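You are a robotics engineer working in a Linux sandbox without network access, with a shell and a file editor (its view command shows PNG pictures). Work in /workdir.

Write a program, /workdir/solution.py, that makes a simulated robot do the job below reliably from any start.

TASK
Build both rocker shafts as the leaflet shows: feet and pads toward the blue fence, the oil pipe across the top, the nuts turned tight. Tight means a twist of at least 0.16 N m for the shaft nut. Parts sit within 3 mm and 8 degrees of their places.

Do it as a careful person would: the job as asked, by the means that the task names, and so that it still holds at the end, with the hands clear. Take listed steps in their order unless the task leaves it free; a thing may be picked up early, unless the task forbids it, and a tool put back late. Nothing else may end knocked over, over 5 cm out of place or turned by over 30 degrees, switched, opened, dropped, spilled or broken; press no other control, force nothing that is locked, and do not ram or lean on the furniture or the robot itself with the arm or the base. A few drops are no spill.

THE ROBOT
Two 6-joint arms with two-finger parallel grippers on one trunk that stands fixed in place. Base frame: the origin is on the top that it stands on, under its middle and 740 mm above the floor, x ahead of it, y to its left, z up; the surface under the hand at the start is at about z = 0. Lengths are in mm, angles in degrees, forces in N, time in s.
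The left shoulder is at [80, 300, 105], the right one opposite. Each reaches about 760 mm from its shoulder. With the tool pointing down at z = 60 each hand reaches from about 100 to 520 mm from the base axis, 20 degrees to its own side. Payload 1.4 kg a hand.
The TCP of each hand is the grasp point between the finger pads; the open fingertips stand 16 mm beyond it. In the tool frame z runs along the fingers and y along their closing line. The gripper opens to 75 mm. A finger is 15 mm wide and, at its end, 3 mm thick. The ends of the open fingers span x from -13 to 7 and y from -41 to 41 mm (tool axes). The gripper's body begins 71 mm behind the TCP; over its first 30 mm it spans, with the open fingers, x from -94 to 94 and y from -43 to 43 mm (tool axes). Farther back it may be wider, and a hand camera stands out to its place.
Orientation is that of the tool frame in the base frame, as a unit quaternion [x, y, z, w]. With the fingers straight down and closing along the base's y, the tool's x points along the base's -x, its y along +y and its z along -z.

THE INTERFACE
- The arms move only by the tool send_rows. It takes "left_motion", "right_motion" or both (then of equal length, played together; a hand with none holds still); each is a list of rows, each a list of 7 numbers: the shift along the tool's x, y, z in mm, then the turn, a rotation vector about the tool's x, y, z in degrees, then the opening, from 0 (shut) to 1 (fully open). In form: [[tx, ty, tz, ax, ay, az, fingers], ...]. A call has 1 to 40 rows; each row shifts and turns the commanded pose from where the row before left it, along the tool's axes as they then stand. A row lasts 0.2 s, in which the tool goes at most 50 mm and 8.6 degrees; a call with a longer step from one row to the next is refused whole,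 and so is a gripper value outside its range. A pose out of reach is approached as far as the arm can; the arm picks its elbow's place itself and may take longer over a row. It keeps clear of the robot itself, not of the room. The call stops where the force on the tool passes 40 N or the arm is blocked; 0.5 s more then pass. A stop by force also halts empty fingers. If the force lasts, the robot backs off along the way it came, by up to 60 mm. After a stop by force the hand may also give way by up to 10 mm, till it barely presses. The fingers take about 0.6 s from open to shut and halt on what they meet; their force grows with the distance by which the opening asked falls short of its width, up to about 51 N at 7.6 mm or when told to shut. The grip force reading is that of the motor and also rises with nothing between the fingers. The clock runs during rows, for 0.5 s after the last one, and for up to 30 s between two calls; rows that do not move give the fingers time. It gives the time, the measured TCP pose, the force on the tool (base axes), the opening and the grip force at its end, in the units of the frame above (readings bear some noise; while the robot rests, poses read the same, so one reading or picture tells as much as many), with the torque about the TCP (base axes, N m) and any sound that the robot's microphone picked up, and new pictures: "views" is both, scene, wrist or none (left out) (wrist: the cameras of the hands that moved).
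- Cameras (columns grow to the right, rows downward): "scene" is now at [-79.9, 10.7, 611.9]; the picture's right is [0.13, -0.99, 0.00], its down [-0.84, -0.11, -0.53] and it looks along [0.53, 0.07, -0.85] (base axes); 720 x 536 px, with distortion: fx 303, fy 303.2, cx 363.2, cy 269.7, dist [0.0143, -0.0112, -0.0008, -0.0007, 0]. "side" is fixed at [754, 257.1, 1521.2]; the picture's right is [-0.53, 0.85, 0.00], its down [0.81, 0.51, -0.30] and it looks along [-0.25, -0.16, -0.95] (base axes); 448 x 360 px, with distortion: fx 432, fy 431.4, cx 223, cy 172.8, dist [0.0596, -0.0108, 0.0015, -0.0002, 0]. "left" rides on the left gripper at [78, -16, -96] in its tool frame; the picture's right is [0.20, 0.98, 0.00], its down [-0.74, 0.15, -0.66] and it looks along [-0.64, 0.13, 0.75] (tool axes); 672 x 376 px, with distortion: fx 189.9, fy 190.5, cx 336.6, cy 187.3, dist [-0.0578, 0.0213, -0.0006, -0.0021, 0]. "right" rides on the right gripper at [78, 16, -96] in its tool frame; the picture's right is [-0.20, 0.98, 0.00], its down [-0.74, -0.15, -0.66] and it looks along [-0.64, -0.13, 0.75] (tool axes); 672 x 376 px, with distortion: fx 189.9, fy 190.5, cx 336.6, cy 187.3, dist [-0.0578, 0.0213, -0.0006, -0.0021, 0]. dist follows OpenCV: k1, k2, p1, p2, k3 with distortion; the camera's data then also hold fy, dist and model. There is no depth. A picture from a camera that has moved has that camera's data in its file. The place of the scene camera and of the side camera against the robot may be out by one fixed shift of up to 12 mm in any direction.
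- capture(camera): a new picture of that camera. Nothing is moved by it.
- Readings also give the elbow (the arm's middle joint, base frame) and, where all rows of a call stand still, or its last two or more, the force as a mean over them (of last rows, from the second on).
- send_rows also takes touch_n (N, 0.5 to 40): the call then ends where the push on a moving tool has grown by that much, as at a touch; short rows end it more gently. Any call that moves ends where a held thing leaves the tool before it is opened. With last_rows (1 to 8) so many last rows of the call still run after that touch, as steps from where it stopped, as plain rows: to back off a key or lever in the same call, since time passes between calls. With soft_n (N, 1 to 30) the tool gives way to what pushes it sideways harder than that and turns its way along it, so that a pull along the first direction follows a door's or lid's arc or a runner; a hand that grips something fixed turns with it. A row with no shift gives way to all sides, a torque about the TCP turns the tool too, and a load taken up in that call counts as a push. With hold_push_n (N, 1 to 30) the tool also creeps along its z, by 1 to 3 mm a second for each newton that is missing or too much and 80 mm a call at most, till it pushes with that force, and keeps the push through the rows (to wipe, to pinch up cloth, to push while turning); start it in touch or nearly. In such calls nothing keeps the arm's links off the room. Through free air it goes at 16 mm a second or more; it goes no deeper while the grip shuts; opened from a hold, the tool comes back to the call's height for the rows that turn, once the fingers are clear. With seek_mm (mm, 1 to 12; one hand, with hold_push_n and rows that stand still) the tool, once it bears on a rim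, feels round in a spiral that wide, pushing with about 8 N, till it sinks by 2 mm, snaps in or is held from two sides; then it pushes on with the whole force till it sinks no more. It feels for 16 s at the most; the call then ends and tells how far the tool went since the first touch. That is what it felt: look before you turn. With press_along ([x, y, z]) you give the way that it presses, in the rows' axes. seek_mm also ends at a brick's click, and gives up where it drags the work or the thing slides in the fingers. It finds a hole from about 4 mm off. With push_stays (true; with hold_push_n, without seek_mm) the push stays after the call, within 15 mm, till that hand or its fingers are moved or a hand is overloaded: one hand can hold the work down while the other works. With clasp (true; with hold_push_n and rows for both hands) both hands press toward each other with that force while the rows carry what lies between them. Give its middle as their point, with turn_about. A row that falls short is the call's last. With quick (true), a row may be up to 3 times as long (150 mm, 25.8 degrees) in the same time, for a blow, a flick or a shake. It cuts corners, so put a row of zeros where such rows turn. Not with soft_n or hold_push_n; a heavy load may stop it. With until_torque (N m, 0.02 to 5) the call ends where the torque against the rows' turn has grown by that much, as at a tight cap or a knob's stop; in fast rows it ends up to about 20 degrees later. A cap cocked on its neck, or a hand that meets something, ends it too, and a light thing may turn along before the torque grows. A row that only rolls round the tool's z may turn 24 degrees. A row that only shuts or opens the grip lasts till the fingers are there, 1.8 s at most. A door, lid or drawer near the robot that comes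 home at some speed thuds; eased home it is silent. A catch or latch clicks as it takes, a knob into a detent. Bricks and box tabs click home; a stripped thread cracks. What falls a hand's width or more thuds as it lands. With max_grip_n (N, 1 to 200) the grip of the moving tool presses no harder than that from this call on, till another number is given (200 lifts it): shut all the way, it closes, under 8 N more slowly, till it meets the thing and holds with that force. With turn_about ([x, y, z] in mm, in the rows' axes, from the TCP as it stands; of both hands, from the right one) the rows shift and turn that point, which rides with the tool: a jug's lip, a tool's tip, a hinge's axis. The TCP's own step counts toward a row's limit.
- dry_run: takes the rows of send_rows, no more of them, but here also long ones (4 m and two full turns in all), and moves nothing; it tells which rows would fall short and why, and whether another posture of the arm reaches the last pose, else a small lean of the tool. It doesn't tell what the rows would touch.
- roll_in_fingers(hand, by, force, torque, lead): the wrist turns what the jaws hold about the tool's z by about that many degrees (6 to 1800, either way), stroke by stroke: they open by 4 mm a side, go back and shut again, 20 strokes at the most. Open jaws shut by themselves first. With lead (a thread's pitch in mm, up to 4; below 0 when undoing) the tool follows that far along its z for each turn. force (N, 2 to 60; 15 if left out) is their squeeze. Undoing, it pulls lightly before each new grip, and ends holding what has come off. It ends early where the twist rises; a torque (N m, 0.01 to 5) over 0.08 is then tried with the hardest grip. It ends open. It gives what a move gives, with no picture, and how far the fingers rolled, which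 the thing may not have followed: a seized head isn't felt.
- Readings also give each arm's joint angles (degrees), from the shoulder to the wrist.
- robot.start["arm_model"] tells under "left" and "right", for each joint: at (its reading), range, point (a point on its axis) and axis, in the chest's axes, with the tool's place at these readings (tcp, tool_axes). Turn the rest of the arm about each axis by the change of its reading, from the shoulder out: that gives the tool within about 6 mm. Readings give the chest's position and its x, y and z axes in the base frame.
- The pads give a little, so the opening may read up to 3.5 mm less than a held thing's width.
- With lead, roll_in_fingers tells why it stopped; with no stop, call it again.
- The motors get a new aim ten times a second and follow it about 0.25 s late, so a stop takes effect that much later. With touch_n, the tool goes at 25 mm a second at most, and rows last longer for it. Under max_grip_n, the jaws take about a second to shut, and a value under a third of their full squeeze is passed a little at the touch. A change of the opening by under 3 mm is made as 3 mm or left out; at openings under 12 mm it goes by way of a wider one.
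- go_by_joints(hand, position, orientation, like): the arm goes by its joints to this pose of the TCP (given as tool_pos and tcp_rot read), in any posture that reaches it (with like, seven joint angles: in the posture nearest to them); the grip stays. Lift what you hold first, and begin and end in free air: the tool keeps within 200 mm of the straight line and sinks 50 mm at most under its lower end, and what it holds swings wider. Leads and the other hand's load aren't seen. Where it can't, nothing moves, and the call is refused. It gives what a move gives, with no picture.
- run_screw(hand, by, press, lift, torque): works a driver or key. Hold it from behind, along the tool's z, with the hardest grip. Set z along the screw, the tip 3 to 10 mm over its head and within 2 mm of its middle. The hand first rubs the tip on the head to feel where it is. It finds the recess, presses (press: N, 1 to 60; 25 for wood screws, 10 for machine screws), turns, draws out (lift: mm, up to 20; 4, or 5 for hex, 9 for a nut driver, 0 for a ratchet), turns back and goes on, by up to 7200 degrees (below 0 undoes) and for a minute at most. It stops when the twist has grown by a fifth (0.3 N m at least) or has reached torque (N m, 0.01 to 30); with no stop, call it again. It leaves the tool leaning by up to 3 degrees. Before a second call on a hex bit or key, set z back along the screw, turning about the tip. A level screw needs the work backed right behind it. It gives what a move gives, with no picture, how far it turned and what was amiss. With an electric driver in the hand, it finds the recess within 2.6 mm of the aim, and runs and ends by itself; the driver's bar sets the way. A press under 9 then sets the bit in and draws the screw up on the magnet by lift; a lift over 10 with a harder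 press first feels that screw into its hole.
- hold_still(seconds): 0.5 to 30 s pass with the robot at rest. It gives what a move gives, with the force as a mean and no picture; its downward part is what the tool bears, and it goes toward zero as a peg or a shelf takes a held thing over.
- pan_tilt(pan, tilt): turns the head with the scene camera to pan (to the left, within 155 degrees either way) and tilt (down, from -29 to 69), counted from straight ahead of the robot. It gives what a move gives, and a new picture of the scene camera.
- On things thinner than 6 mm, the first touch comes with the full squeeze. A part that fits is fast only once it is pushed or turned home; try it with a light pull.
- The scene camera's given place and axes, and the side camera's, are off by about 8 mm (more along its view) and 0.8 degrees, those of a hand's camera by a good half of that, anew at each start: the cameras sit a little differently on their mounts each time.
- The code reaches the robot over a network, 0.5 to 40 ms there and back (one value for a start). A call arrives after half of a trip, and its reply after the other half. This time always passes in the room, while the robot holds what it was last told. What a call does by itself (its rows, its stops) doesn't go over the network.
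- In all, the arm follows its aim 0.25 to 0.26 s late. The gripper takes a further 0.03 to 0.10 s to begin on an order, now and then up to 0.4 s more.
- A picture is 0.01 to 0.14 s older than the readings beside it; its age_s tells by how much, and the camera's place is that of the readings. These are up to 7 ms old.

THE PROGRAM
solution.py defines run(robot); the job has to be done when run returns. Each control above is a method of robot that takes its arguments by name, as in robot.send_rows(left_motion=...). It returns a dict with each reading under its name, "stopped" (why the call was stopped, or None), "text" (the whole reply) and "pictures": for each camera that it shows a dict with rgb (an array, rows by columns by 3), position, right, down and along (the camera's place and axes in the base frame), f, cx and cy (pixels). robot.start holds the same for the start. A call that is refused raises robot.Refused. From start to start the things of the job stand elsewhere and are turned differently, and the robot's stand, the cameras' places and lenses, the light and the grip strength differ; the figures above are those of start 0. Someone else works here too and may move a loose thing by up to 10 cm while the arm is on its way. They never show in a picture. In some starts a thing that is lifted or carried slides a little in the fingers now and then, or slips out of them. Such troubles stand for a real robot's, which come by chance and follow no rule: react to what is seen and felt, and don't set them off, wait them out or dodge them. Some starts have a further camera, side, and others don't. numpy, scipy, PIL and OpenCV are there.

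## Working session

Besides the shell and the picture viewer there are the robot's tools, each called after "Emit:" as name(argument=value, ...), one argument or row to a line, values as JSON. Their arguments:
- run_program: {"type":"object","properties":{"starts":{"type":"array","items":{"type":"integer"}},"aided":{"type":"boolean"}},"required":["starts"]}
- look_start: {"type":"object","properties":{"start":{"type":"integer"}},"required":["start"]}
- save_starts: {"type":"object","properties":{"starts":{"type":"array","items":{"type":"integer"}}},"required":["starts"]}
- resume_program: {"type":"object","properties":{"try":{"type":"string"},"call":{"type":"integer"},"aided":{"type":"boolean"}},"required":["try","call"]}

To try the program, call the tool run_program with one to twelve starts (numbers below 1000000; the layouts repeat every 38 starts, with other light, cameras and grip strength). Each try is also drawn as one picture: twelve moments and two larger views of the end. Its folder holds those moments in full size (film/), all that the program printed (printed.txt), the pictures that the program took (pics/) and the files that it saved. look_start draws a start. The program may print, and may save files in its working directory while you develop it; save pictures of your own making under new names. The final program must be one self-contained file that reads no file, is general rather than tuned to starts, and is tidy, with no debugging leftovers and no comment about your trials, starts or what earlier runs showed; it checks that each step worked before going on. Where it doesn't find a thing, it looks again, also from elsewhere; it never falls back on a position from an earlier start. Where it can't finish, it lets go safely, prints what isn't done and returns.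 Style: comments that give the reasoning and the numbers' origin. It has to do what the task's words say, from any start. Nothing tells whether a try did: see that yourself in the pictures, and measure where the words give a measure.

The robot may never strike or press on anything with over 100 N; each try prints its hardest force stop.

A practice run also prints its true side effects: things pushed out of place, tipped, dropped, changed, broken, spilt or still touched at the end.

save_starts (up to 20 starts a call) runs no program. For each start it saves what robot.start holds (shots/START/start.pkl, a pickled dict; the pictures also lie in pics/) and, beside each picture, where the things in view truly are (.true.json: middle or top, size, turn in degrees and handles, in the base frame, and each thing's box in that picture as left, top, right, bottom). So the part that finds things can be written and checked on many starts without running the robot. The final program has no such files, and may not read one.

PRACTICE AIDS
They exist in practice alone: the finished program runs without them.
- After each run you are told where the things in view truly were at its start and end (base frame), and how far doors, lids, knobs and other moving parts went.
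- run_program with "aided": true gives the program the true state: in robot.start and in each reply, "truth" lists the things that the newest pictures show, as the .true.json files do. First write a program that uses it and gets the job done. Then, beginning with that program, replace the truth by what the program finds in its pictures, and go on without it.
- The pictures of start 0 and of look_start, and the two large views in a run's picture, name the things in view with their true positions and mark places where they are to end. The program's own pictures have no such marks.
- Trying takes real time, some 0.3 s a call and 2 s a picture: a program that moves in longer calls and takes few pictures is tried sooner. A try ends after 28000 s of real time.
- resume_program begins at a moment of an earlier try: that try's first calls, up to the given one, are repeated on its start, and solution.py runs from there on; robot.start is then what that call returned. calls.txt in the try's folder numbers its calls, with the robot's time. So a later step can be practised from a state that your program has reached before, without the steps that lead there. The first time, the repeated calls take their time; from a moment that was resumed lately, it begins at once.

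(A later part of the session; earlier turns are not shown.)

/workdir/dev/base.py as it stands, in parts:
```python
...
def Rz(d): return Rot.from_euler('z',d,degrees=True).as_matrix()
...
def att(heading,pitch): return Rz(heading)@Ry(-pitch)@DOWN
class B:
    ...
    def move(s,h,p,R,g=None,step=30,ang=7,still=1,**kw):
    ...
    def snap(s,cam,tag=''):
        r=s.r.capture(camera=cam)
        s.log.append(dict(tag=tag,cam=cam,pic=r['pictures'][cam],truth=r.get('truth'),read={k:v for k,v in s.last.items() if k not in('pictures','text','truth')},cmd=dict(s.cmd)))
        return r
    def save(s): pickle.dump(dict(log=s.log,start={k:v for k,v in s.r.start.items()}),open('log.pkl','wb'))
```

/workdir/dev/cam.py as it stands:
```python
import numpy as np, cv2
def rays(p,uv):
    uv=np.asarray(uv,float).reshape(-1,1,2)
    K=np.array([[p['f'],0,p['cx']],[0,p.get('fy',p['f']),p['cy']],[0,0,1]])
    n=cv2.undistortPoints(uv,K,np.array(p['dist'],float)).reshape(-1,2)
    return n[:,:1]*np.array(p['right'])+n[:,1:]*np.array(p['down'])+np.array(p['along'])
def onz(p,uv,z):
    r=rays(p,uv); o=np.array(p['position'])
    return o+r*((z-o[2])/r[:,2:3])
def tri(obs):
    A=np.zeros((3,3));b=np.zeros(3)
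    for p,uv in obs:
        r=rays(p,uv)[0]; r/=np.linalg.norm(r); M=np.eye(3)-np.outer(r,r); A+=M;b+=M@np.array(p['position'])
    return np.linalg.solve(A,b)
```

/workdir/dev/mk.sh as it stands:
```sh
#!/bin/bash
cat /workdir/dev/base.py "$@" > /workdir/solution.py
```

```bash
cd /workdir; head -38 runs/006_start0/printed.txt | cut -c1-130; ls runs/006_start0
```

```text
zero t 1.4 p [397.  293.5 117.3] err [ 0.  -0.3  0. ] [-0.  -0.  -0.1] F [-0.2, 0.0, 0.0] gap 74.9 0.0
zero t 2.7 p [397.  293.5 117.3] err [ 0.  -0.3  0. ] [-0.  -0.  -0.1] F [0.3, 0.0, -0.4] gap 74.9 0.1
 t 4.2 p [327.  294.  194.8] err [-3.  -1.  -5.2] [-0.8  0.9 -0.2] F [2.0, 0.2, 2.9] gap 74.9 0.0
 t 6.3 p [317.6 113.8 227.7] err [-2.4  1.8 -7.3] [-1.2  0.3 -0.4] F [-2.5, 4.5, -4.7] gap 74.9 0.1
 t 7.7 p [317.4  50.  229.3] err [-2.6  3.  -5.7] [-1.3  0.4 -0.4] F [-3.2, 6.1, -5.4] gap 74.9 0.1
 t 9.0 p [317.8 -15.7 231.5] err [-2.2  2.3 -3.5] [-1.6  0.6 -0.6] F [-3.6, 6.4, -5.8] gap 74.9 0.2
 t 10.5 p [294.6  43.8 140.7] err [-5.4 -3.2 -9.3] [0.4 1.1 0.5] F [1.7, -4.8, 1.9] gap 74.9 0.0
 t 11.7 p [294.8  44.   95.6] err [-5.2 -3.  -4.4] [-0.2  0.6  0.4] F [1.1, -3.0, 2.1] gap 74.9 0.0
 t 13.0 p [297.1 110.1  62.5] err [-2.9 -1.9 -7.5] [0.3 0.7 0.8] F [2.5, -4.9, 0.7] gap 74.9 0.0
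 t 14.2 p [297.6 109.6 105.7] err [ -2.4  -2.4 -14.3] [-0.5  1.4 -0.2] F [1.4, 1.0, -1.3] gap 74.9 0.0
 t 15.3 p [297.7 111.4 165.7] err [ -2.3  -0.6 -14.3] [-0.7  0.7  0.1] F [0.7, 1.7, -2.7] gap 74.9 0.1
 t 17.5 p [295.3 229.3 169. ] err [ -4.7  -0.7 -11. ] [-0.5  0.4  1. ] F [-3.7, -1.1, -4.0] gap 74.9 0.1
 t 19.8 p [349.9 218.4 141.7] err [-6.1 -1.6 -8.3] [-0.1  0.2  1. ] F [-5.2, -2.4, -3.6] gap 74.9 0.1
 t 21.1 p [365.8 227.7  90.3] err [-4.2 -2.3  0.3] [ 0.1 -0.1  0.5] F [0.2, -1.0, 2.5] gap 74.9 0.0
 t 22.4 p [371.6 229.  189.6] err [  1.6  -1.  -10.4] [-0.1 -2.   0.5] F [-4.5, -1.1, -2.7] gap 74.9 0.0
 t 23.4 p [365.8 208.6 198.2] err [ -4.2  38.6 -31.8] [-8.3 -0.8 -0.1] F [-4.7, 0.5, -3.5] gap 74.9 0.0
 t 26.7 p [276.1 268.9  79.9] err [ -3.9  20.9 -40.1] [-7.6  0.3 -1.1] F [4.4, -0.8, 2.9] gap 74.9 0.1
held t 29.3 p [277.1 270.   79.7] err [ -2.9  22.  -40.3] [-7.6  0.2 -0.4] F [2.4, -1.5, 2.1] gap 74.9 0.0
x+1 t 30.0 p [277.1 270.1  79.6] err [ -3.9  22.1 -40.4] [-7.6  0.2 -0.4] F [2.8, -1.4, 1.5] gap 74.9 0.0
x+1 t 30.7 p [277.4 270.   79.5] err [ -4.6  22.  -40.5] [-7.6  0.1 -0.4] F [1.1, 0.5, 1.1] gap 74.9 0.0
x+1 t 31.4 p [277.5 270.   79.5] err [ -5.5  22.  -40.5] [-7.6  0.1 -0.4] F [0.4, -1.3, 1.3] gap 74.9 0.0
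x+1 t 32.1 p [277.7 269.8  79.6] err [ -6.3  21.8 -40.4] [-7.6  0.1 -0.4] F [-0.6, -0.1, 0.5] gap 74.9 0.0
x+1 t 32.9 p [278.  269.9  79.5] err [ -7.   21.9 -40.5] [-7.6 -0.  -0.4] F [-0.5, -0.7, -0.2] gap 74.9 0.1
x+1 t 33.6 p [278.4 270.   79.3] err [ -7.6  22.  -40.7] [-7.6 -0.  -0.3] F [-3.3, -0.3, -0.8] gap 74.9 0.1
x+1 t 34.3 p [278.7 270.   78.3] err [ -8.3  22.  -41.7] [-7.6  0.2 -0.3] F [-3.2, -0.3, -0.4] gap 74.9 0.1
x+1 t 35.0 p [278.8 270.   78.2] err [ -9.2  22.  -41.8] [-7.6  0.2 -0.3] F [-4.3, 0.7, -0.9] gap 74.9 0.0
x-1 t 35.8 p [278.8 270.   78.3] err [ -8.2  22.  -41.7] [-7.6  0.2 -0.3] F [-2.3, -1.0, -0.3] gap 74.9 0.2
x-1 t 36.5 p [278.8 270.   78.4] err [ -7.2  22.  -41.6] [-7.6  0.2 -0.3] F [-0.7, -0.9, -0.8] gap 74.9 0.0
x-1 t 37.2 p [278.8 270.   78.4] err [ -6.2  22.  -41.6] [-7.6  0.2 -0.3] F [-0.6, -0.1, 1.3] gap 74.9 0.1
x-1 t 37.9 p [278.8 270.   78.4] err [ -5.2  22.  -41.6] [-7.6  0.2 -0.3] F [-0.1, -0.2, 0.0] gap 74.9 0.1
x-1 t 38.6 p [278.8 270.1  78.5] err [ -4.2  22.1 -41.5] [-7.6  0.2 -0.3] F [2.0, -1.2, -0.1] gap 74.9 0.1
x-1 t 39.4 p [278.7 270.   78.5] err [ -3.3  22.  -41.5] [-7.6  0.2 -0.3] F [2.4, -0.4, 0.6] gap 74.9 0.2
x-1 t 40.1 p [278.7 270.   78.5] err [ -2.3  22.  -41.5] [-7.6  0.2 -0.3] F [3.7, -0.5, 3.0] gap 74.9 0.1
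x-1 t 40.8 p [278.5 270.   78.5] err [ -1.5  22.  -41.5] [-7.6  0.2 -0.3] F [3.8, 0.6, 1.3] gap 74.9 0.1
x-1 t 41.5 p [277.2 270.   79.2] err [ -1.8  22.  -40.8] [-7.6 -0.  -0.3] F [4.2, -0.4, 0.7] gap 74.9 0.0
x-1 t 42.2 p [276.2 270.1  78.7] err [ -1.8  22.1 -41.3] [-7.6 -0.  -0.3] F [3.7, -0.3, 2.1] gap 74.9 0.0
x-1 t 43.0 p [276.2 270.3  78.9] err [ -0.8  22.3 -41.1] [-7.6 -0.  -0.3] F [3.7, -2.1, 1.2] gap 74.9 0.0
x-1 t 43.7 p [275.9 270.1  79.5] err [ -0.1  22.1 -40.5] [-7.6 -0.1 -0.3] F [4.9, -0.2, 1.5] gap 74.9 0.1
calls.txt
film
film.png
log.pkl
pics
printed.txt
solution.py
```

```bash
cd /workdir; cat > dev/mont.py <<'E'
import sys,pickle,cv2,numpy as np
def mont(ims,cols,out='/workdir/v/m.png',scale=1,labels=None):
    ims=[cv2.resize(np.ascontiguousarray(i),None,fx=scale,fy=scale,interpolation=cv2.INTER_CUBIC if scale>1 else cv2.INTER_AREA) for i in ims]
    H=max(i.shape[0] for i in ims);W=max(i.shape[1] for i in ims)
    rows=(len(ims)+cols-1)//cols; M=np.zeros((rows*H,cols*W,3),np.uint8)
    for k,i in enumerate(ims):
        if i.ndim==2: i=np.dstack([i]*3)
        r,c=divmod(k,cols); M[r*H:r*H+i.shape[0],c*W:c*W+i.shape[1]]=i
        if labels is not None: cv2.putText(M,str(labels[k]),(c*W+4,r*H+16),0,0.55,(255,255,0),1,cv2.LINE_AA)
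    cv2.imwrite(out,M[...,::-1])
if __name__=='__main__':
    L=pickle.load(open(sys.argv[1]+'/log.pkl','rb'))['log']; idx=eval(sys.argv[2])
    mont([L[i]['pic']['rgb'][::-1,::-1] if L[i]['cam']!='scene' else L[i]['pic']['rgb'] for i in idx],int(sys.argv[3]),scale=float(sys.argv[4]) if len(sys.argv)>4 else 1,labels=list(idx))
E
python3 dev/mont.py runs/006_start0 "[0,1,2,3,4,5,7,8,9,10,11,13]" 3
```

```text
(no output)
```

View /workdir/v/m.png

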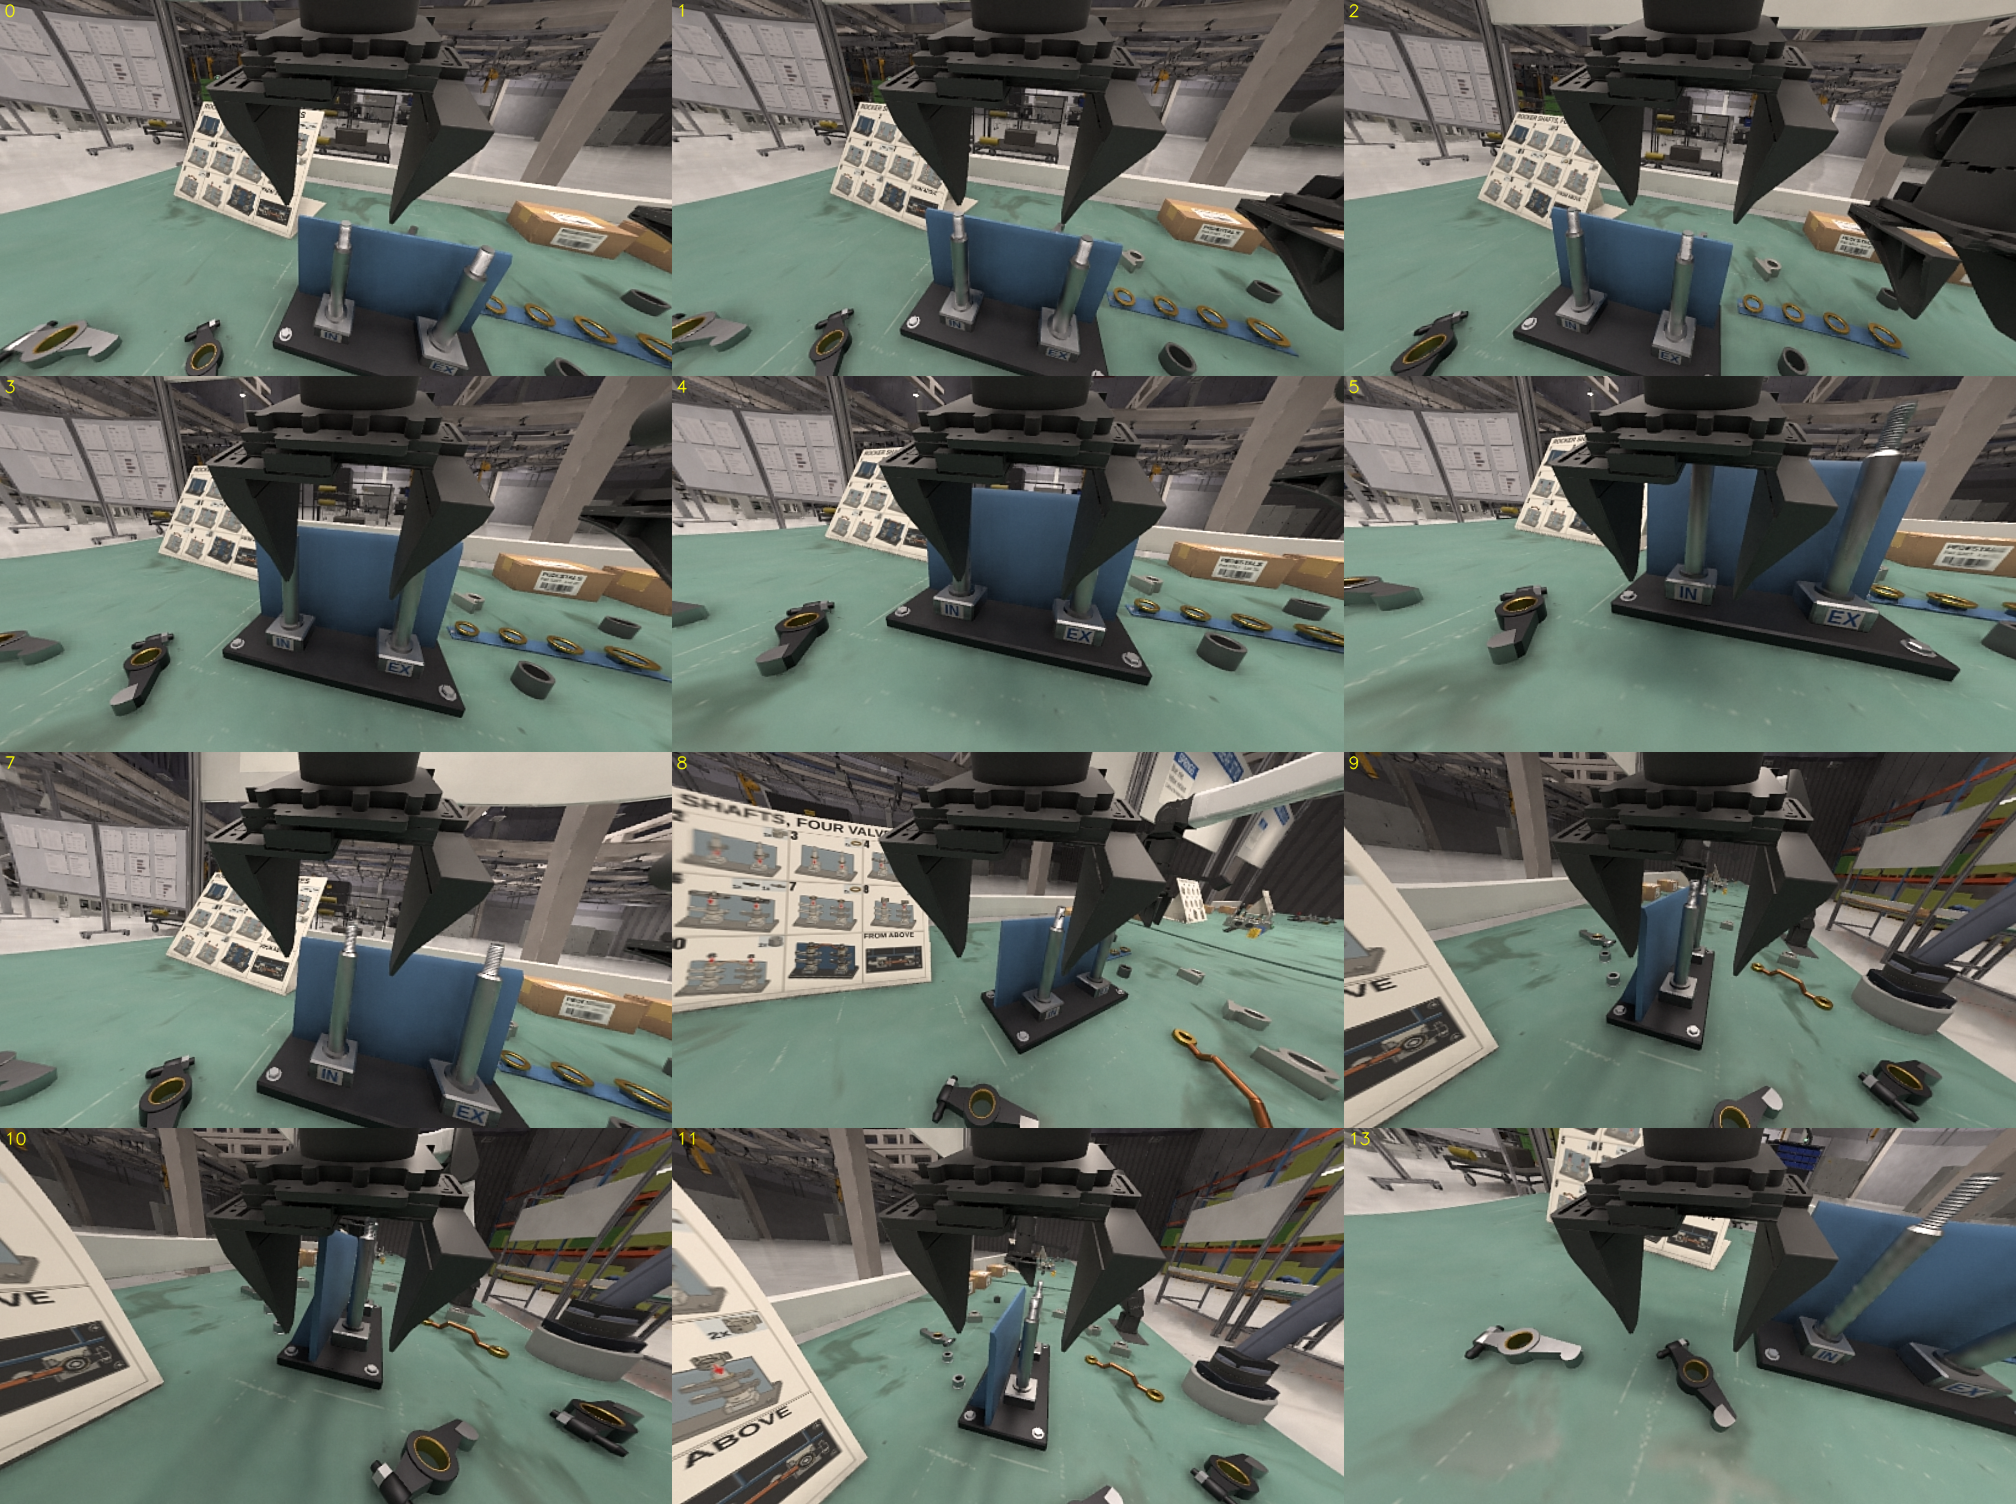

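```bash
cd /workdir; python3 - <<'E'
import sys;sys.path.insert(0,'dev')
from mont import *
L=pickle.load(open('runs/006_start0/log.pkl','rb'))['log']
print([(i,l['cam'],l['tag']) for i,l in enumerate(L)][13:])
f=lambda i:L[i]['pic']['rgb'][::-1,::-1]
g=lambda x:(255*(x/255.)**0.6).astype(np.uint8)
mont([g(f(14)[20:330,180:520]),g(f(15)[20:330,180:520]),g(f(17)[20:330,180:520]),g(f(20)[20:330,180:520]),g(cv2.resize(L[16]['pic']['rgb'][130:330,230:450],(340,310))),g(cv2.resize(L[18]['pic']['rgb'][130:330,230:450],(340,310)))],3,scale=1.8)
E
```

```text
[(13, 'left', 'fix'), (14, 'right', 'grip'), (15, 'right', 'grip'), (16, 'scene', 'grip'), (17, 'right', 'grip'), (18, 'scene', 'grip'), (19, 'right', 'grip'), (20, 'left', 'shut')]
```

View /workdir/v/m.png

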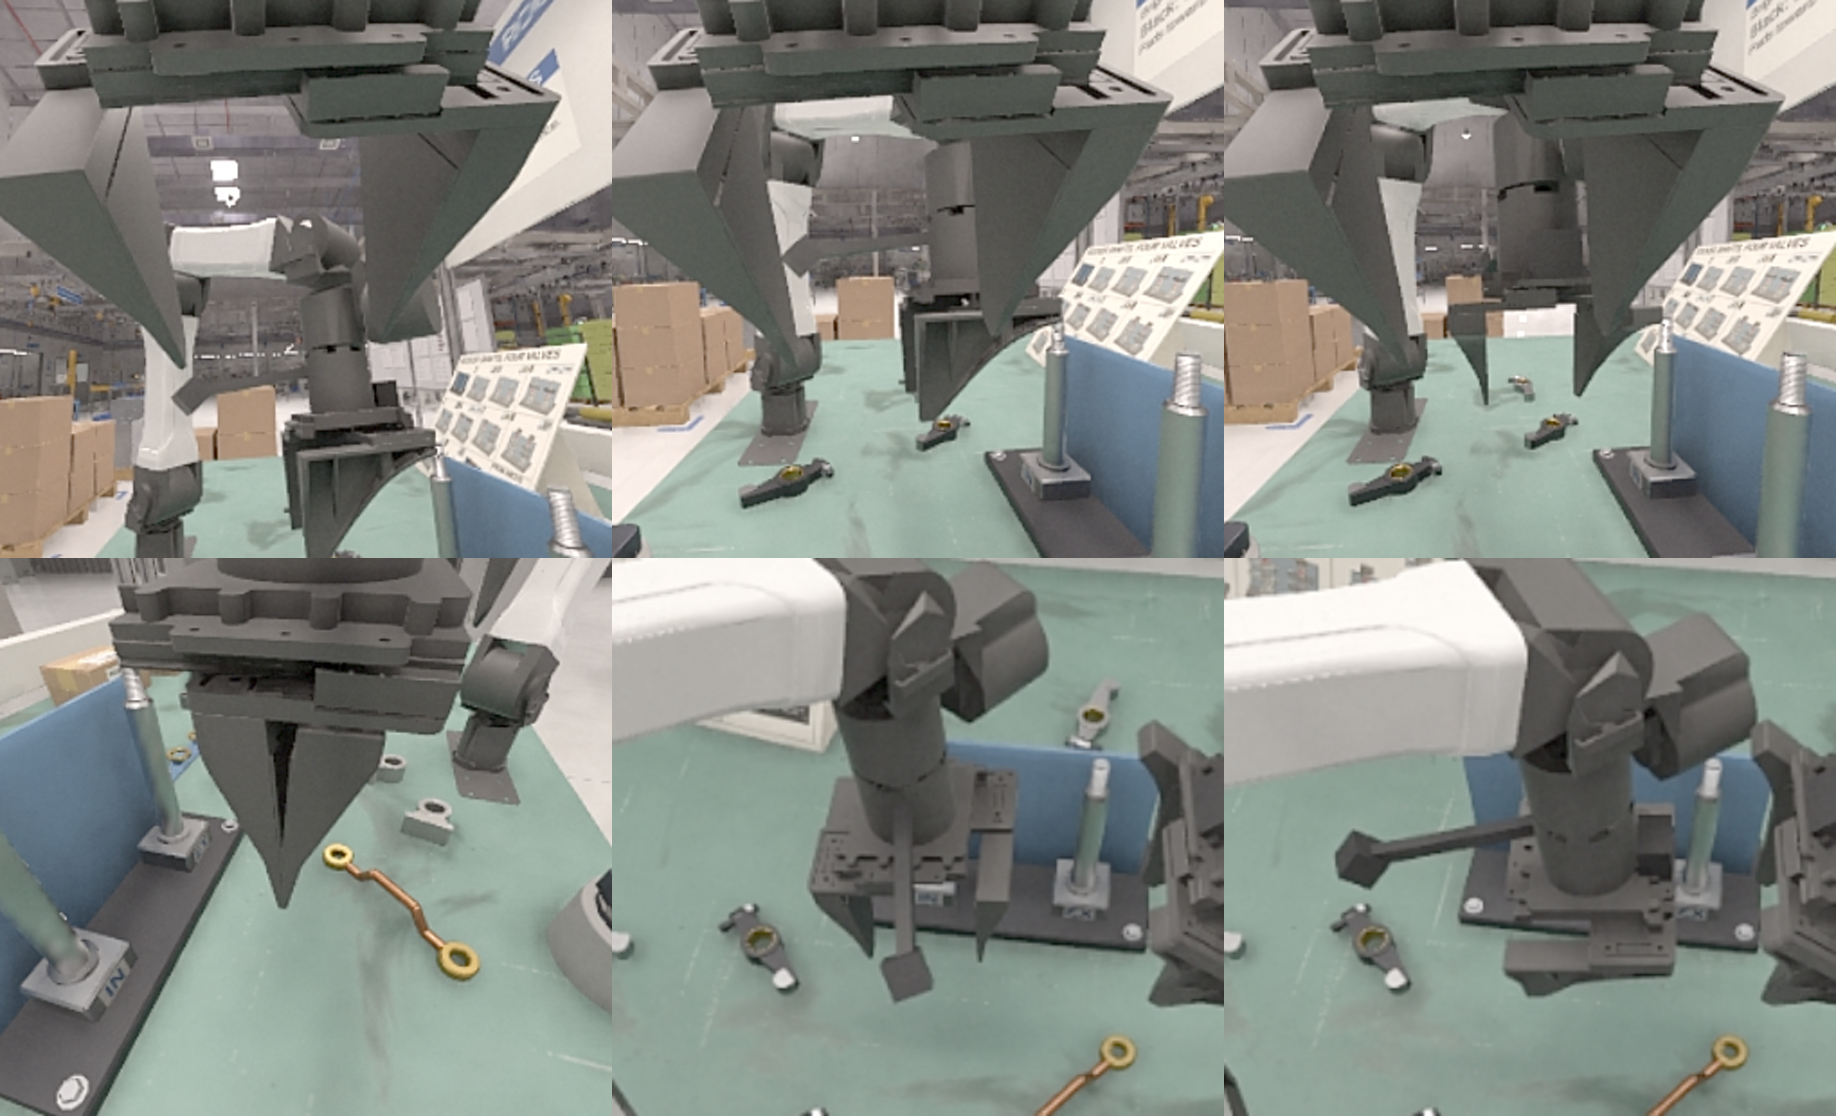

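```bash
cd /workdir
cat >> dev/base.py <<'E'
    def jump(s,h,p,R,quiet=False):
        try:
            s.last=s.r.go_by_joints(hand=h,position=list(map(float,p)),orientation=list(map(float,Rot.from_matrix(R).as_quat())))
            s.cmd[h]=(np.array(p,float),R); 
            if s.last['stopped']: print('STOP',s.last['stopped'])
            return True
        except s.r.Refused as e:
            if not quiet: print('refused',h,p,e)
            return False
E
cat > dev/e2.py <<'E'
def run(robot):
    b=B(robot)
    def views(h,c,tag,hds,zs=((55,0,25),(45,20,-12))):
        for hd in hds:
            for z,pt,ahead in zs:
                d=Rz(hd)@[1,0,0]
                if b.jump(h,np.array([c[0],c[1],z])+d*ahead,att(hd,pt)): b.last=robot.hold_still(seconds=0.5); b.snap(h,tag)
    b.jump('left',(280,330,120),att(0,0))
    views('left',(264,412),'inlet',(-30,30,100))
    views('left',(279,262),'exhaust',(-40,60))
    b.jump('left',(220,200,140),att(-30,0)); b.jump('left',(190,40,120),att(-60,0))
    views('left',(170,-12),'pipe',(-60,),((70,0,25),(60,20,-12)))
    views('left',(170,-12),'pipe',(-120,),((70,0,25),(60,20,-12)))
    b.jump('left',(220,100,160),att(-30,10));b.jump('left',(300,280,200),att(0,20));b.jump('left',(480,190,150),att(-40,30))
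    views('left',(523,60),'nut',(-70,),((70,25,0),(50,35,-5)))
    b.jump('left',(480,190,170),att(-40,30));b.jump('left',(330,300,200),att(0,25))
    views('right',(450,-251),'washer',(0,60),((60,10,20),(50,25,-10)))
    b.jump('right',(350,-250,120),att(20,0))
    views('right',(372,-175),'sleeve',(20,),((60,0,20),(50,25,-10)))
    b.jump('right',(300,-300,120),att(0,0))
    views('right',(282,-332),'pedestal',(-70,0,70))
    b.jump('right',(300,-300,150),att(0,10))
    for g in (0.75,0.5,0.25,0):
        p,R=b.cmd['right']; b.move('right',p,R,g=g,still=5); b.snap('right','fingers')
    b.save()
E
dev/mk.sh dev/e2.py
```

```text
(no output)
```

Emit:
run_program(
  starts=[0],
  aided=true,
)

```text
start 0: the program ran to its end; ended at 78 s after 103 calls; force stops 0; side effects: none; picture: runs/007_start0/film.png
truly, at the start (base frame, mm): shaft pedestal middle [134.0, -130.0, 11.0], turned -16.0 degrees; thrust washer middle [450.0, -127.0, 14.0], turned -90.0 degrees; inlet rocker middle [592.0, -18.0, 8.0], turned 168.0 degrees; spacer sleeve middle [536.0, -386.0, 12.0], turned -102.0 degrees; inlet rocker middle [264.0, 412.0, 8.0], turned 99.0 degrees; thrust washer middle [450.0, -189.0, 14.0], turned -90.0 degrees; shaft pedestal middle [183.0, -224.0, 11.0], turned -79.0 degrees; shaft pedestal middle [553.0, -175.0, 11.0], turned 27.0 degrees; thrust washer middle [450.0, -251.0, 14.0], turned -90.0 degrees; exhaust rocker middle [99.0, 154.0, 8.0], turned 36.0 degrees; spacer sleeve middle [372.0, -162.0, 12.0], turned 86.0 degrees; exhaust rocker middle [279.0, 248.0, 8.0], turned 47.0 degrees; thrust washer middle [450.0, -313.0, 14.0], turned -90.0 degrees; shaft pedestal middle [282.0, -332.0, 11.0], turned -14.0 degrees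; oil pipe middle [170.0, -12.0, 12.0], turned 139.0 degrees; shaft nut middle [523.0, 48.0, 8.0], turned -61.0 degrees
truly, at the end (base frame, mm): shaft pedestal middle [134.0, -130.0, 11.0], turned -16.0 degrees; thrust washer middle [450.0, -127.0, 14.0], turned -90.0 degrees; inlet rocker middle [592.0, -18.0, 8.0], turned 168.0 degrees; spacer sleeve middle [536.0, -386.0, 12.0], turned -102.0 degrees; inlet rocker middle [264.0, 412.0, 8.0], turned 99.0 degrees; thrust washer middle [450.0, -189.0, 14.0], turned -90.0 degrees; shaft pedestal middle [183.0, -224.0, 11.0], turned -79.0 degrees; shaft pedestal middle [553.0, -175.0, 11.0], turned 27.0 degrees; thrust washer middle [450.0, -251.0, 14.0], turned -90.0 degrees; exhaust rocker middle [99.0, 154.0, 8.0], turned 36.0 degrees; spacer sleeve middle [372.0, -162.0, 12.0], turned 86.0 degrees; exhaust rocker middle [279.0, 248.0, 8.0], turned 47.0 degrees; thrust washer middle [450.0, -313.0, 14.0], turned -90.0 degrees; shaft pedestal middle [282.0, -332.0, 11.0], turned -14.0 degrees; oil pipe middle [170.0, -12.0, 12.0], turned 139.0 degrees; shaft nut middle [523.0, 48.0, 8.0], turned -61.0 degrees
```

```bash
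cd /workdir; cat >> dev/cam.py <<'E'
def proj(p,X):
    X=np.asarray(X,float); Xc=(X.reshape(-1,3)-np.array(p['position']))@np.array([p['right'],p['down'],p['along']]).T
    x=Xc[:,0]/Xc[:,2];y=Xc[:,1]/Xc[:,2];r=x*x+y*y;k1,k2,p1,p2,k3=p['dist'];g=1+k1*r+k2*r*r+k3*r**3
    return np.c_[p['f']*(x*g+2*p1*x*y+p2*(r+2*x*x))+p['cx'],p['fy']*(y*g+p1*(r+2*y*y)+2*p2*x*y)+p['cy']].reshape(X.shape[:-1]+(2,))
def ortho(p,c,yaw,z,w,h,res):
    a,b=np.meshgrid(np.arange(-w/2,w/2,res),np.arange(h/2,-h/2,-res));t=np.radians(yaw)
    X=np.dstack([c[0]+a*np.cos(t)-b*np.sin(t),c[1]+a*np.sin(t)+b*np.cos(t),np.full(a.shape,z)])
    return cv2.remap(p['rgb'],proj(p,X).astype(np.float32),None,cv2.INTER_CUBIC)
E
python3 - <<'E'
import sys;sys.path.insert(0,'dev')
from mont import *;from cam import *
L=pickle.load(open('runs/007_start0/log.pkl','rb'))['log']
T={'inlet':((264,412),99,16),'exhaust':((279,248),47,16),'pipe':((170,-12),139,8),'nut':((523,48),-61,15),'washer':((450,-251),-90,16),'sleeve':((372,-162),86,24),'pedestal':((282,-332),-14,22)}
ims=[];lab=[]
g=lambda x:(255*(x/255.)**0.75).astype(np.uint8)
for i,l in enumerate(L):
    if l['tag'] in T and i not in (5,9,15,16,17,18,19,20,21):
        c,yaw,z=T[l['tag']]; im=g(ortho(l['pic'],c,yaw,z,130,80,130/480)); im[im.shape[0]//2,::4]=255; im[::4,240]=255
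        if l['tag']=='pipe': im=g(ortho(l['pic'],c,yaw,z,195,120,195/480))
        ims.append(im);lab.append(i)
print([(i,l['tag']) for i,l in enumerate(L)])
mont(ims,4,labels=lab)
E
```

```text
[(0, 'inlet'), (1, 'inlet'), (2, 'inlet'), (3, 'inlet'), (4, 'inlet'), (5, 'inlet'), (6, 'exhaust'), (7, 'exhaust'), (8, 'exhaust'), (9, 'exhaust'), (10, 'pipe'), (11, 'pipe'), (12, 'pipe'), (13, 'pipe'), (14, 'nut'), (15, 'nut'), (16, 'washer'), (17, 'washer'), (18, 'washer'), (19, 'washer'), (20, 'sleeve'), (21, 'sleeve'), (22, 'pedestal'), (23, 'pedestal'), (24, 'pedestal'), (25, 'pedestal'), (26, 'pedestal'), (27, 'pedestal'), (28, 'fingers'), (29, 'fingers'), (30, 'fingers'), (31, 'fingers')]
```

View /workdir/v/m.png

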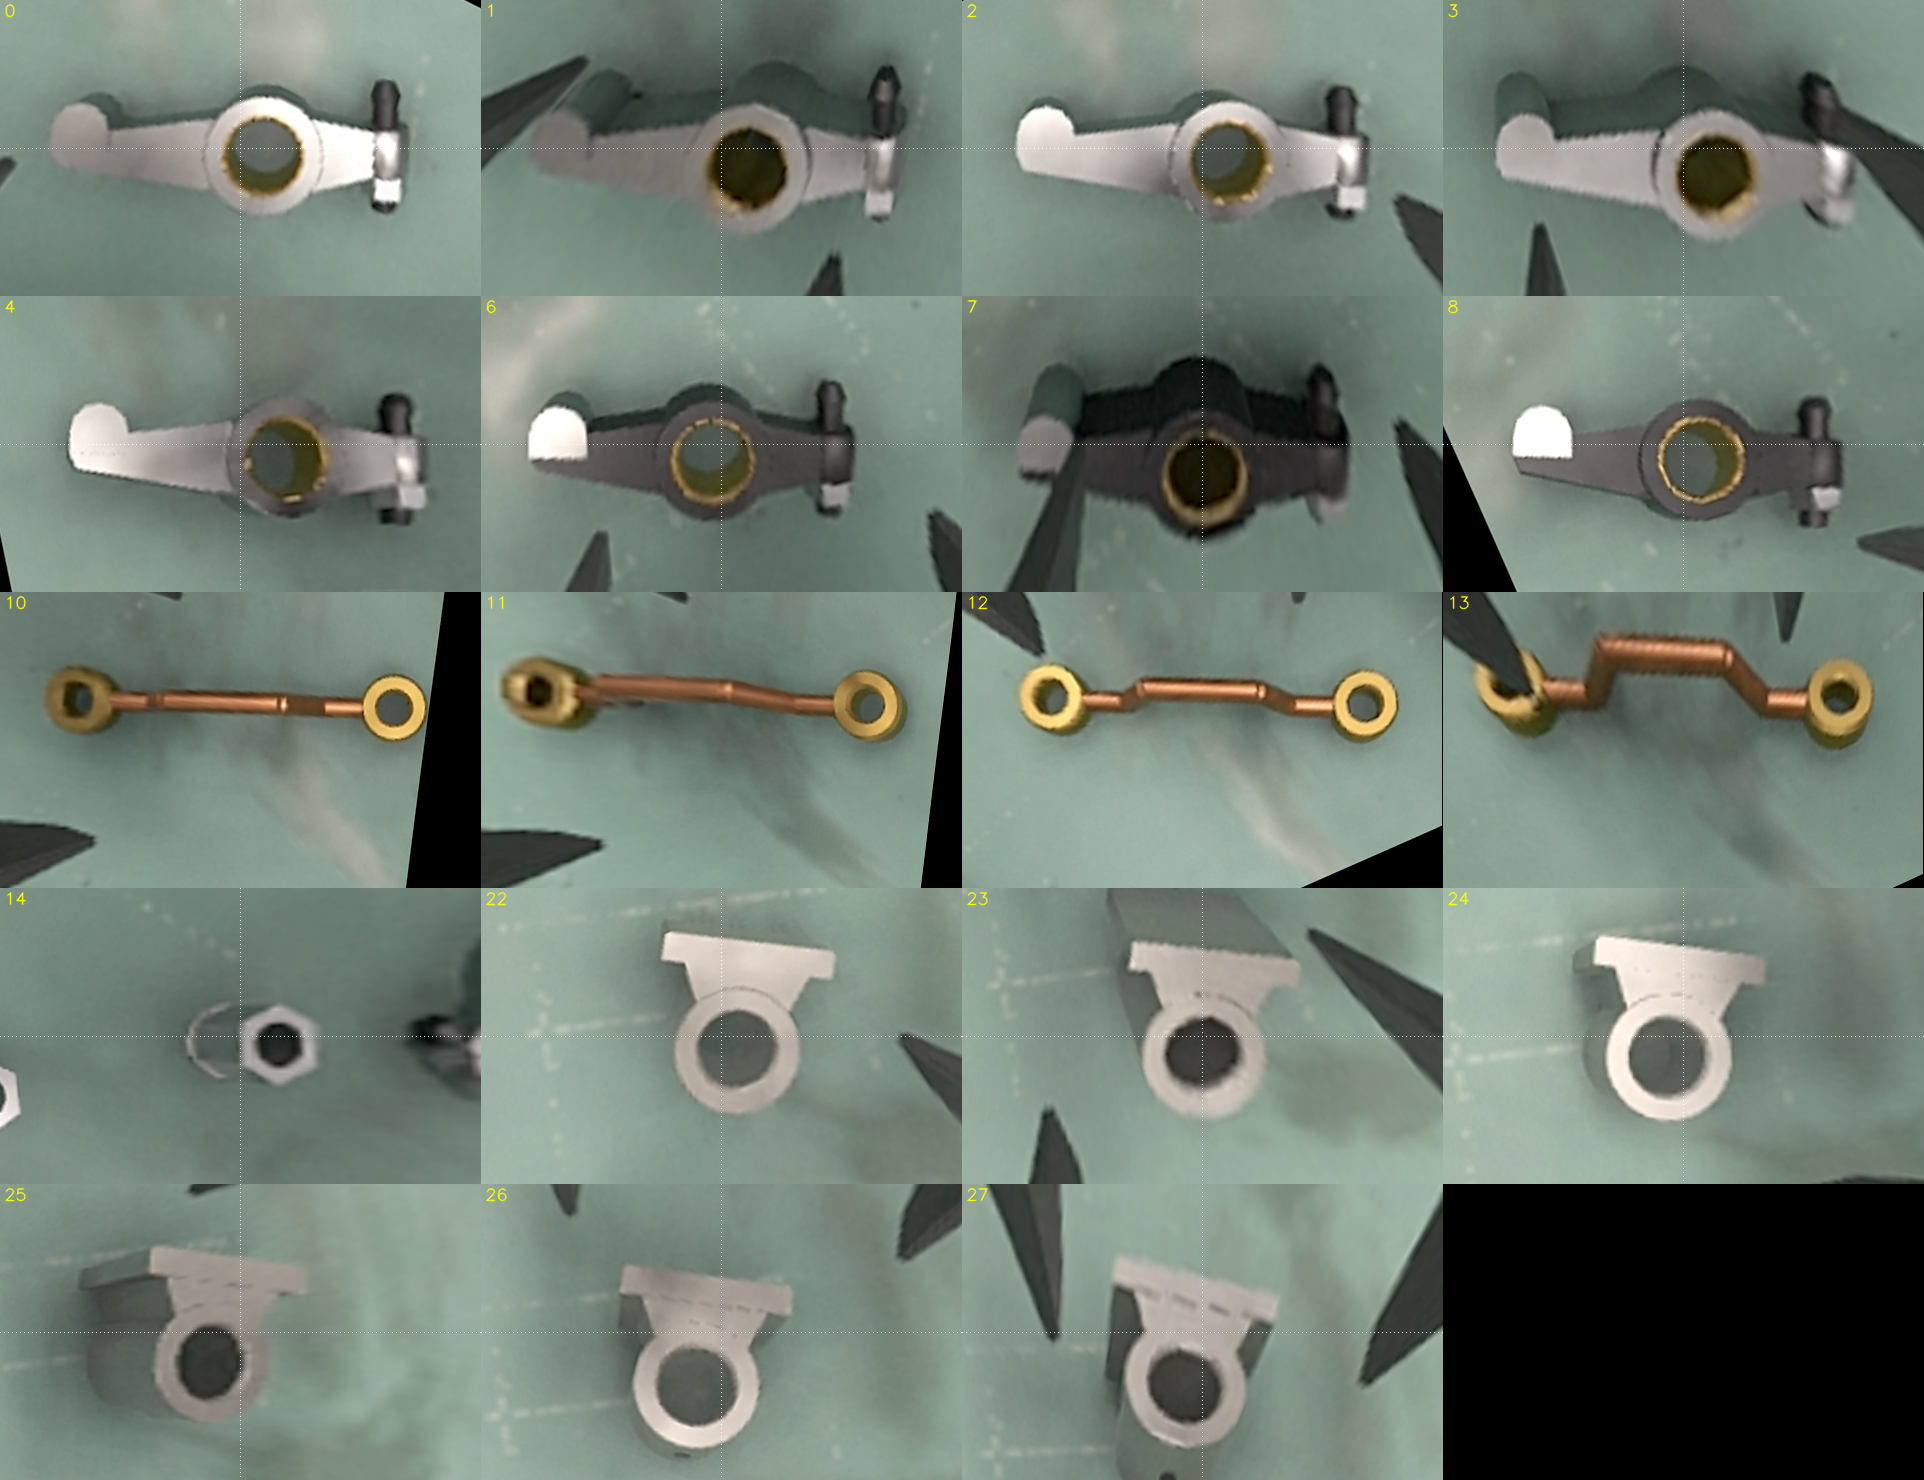

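```bash
cd /workdir
python3 - <<'E'
import pickle,numpy as np
A=pickle.load(open('dev/allt.pkl','rb'))
far=[];near=[];mind=[]
loc={}
for s,T in A.items():
    w=[t for t in T if t['name']=='thrust washer']; 
    a=np.radians(w[0]['yaw']);R=np.array([[np.cos(a),-np.sin(a)],[np.sin(a),np.cos(a)]])
    wc=np.mean([t['centre'][:2] for t in w],0)
    for t in T:
        c=np.array(t['centre'][:2]); rl=np.linalg.norm(c-[60,300]);rr=np.linalg.norm(c-[60,-300])
        if min(rl,rr)>570: far.append((s,t['name'][:7],int(min(rl,rr))))
        if min(rl,rr)<150: near.append((s,t['name'][:7],int(min(rl,rr))))
        if np.linalg.norm(c-[20,0])<135: near.append((s,t['name'][:7],'mast',int(np.linalg.norm(c-[20,0]))))
        loc.setdefault(t['name'],[]).append(R.T@(c-wc))
    C=np.array([t['centre'][:2] for t in T if 'washer' not in t['name']]);D=np.linalg.norm(C[:,None]-C,axis=2)+np.eye(len(C))*1e3;mind.append(int(D.min()))
print(far);print(near);print(sorted(mind))
for n,v in loc.items(): v=np.array(v);print(n,v.min(0).round(),v.max(0).round())
import cv2
im=np.full((700,1100,3),255,np.uint8)
col={'shaft pedestal':(255,0,0),'thrust washer':(0,200,200),'inlet rocker':(0,0,255),'spacer sleeve':(0,0,0),'exhaust rocker':(0,0,120),'oil pipe':(0,160,0),'shaft nut':(255,0,255)}
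for n,v in loc.items():
    for p in v: cv2.circle(im,(int(p[0]+800),int(260-p[1])),4,col[n],-1)
cv2.imwrite('v/a.png',im)
E
```

```text
[(0, 'inlet r', 602), (1, 'spacer ', 629), (8, 'spacer ', 605), (11, 'inlet r', 769), (11, 'shaft n', 611), (14, 'shaft p', 573), (17, 'exhaust', 626), (19, 'exhaust', 694), (20, 'spacer ', 582), (21, 'spacer ', 583), (22, 'shaft p', 586), (23, 'shaft p', 581), (23, 'spacer ', 582), (24, 'shaft p', 652), (25, 'spacer ', 595), (28, 'shaft p', 617)]
[(0, 'shaft p', 144), (1, 'exhaust', 'mast', 129), (2, 'inlet r', 140), (3, 'shaft p', 121), (3, 'oil pip', 'mast', 104), (4, 'inlet r', 104), (5, 'shaft p', 145), (6, 'spacer ', 104), (7, 'exhaust', 120), (8, 'inlet r', 131), (10, 'inlet r', 136), (10, 'exhaust', 'mast', 117), (11, 'shaft p', 'mast', 109), (11, 'spacer ', 104), (12, 'shaft p', 'mast', 126), (14, 'inlet r', 137), (15, 'inlet r', 'mast', 126), (15, 'shaft p', 145), (16, 'shaft p', 'mast', 133), (16, 'exhaust', 123), (17, 'spacer ', 'mast', 107), (17, 'shaft p', 125), (18, 'spacer ', 141), (19, 'spacer ', 'mast', 127), (19, 'spacer ', 'mast', 71), (19, 'shaft p', 145), (20, 'shaft p', 'mast', 132), (20, 'exhaust', 120), (21, 'inlet r', 145), (23, 'shaft p', 149), (25, 'shaft p', 'mast', 97), (25, 'exhaust', 136), (26, 'spacer ', 105), (28, 'shaft n', 133), (31, 'inlet r', 148), (31, 'exhaust', 132), (32, 'shaft p', 'mast', 133), (32, 'shaft p', 148), (34, 'inlet r', 'mast', 125), (34, 'shaft p', 'mast', 110), (34, 'shaft p', 135), (35, 'shaft p', 'mast', 85), (36, 'spacer ', 141), (36, 'exhaust', 120), (37, 'shaft p', 'mast', 96)]
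[57, 63, 68, 70, 71, 75, 75, 76, 77, 78, 81, 83, 84, 85, 85, 86, 86, 86, 87, 88, 88, 89, 92, 93, 94, 95, 96, 98, 99, 99, 101, 102, 106, 106, 107, 109, 112, 140]
shaft pedestal [-386. -388.] [230. 221.]
thrust washer [-93.  -0.] [93.  1.]
inlet rocker [-746. -360.] [-202.  142.]
spacer sleeve [-242. -333.] [169. 209.]
exhaust rocker [-766. -351.] [-286.   57.]
oil pipe [-576. -331.] [ 44. 116.]
shaft nut [-659. -318.] [-171.  104.]
```

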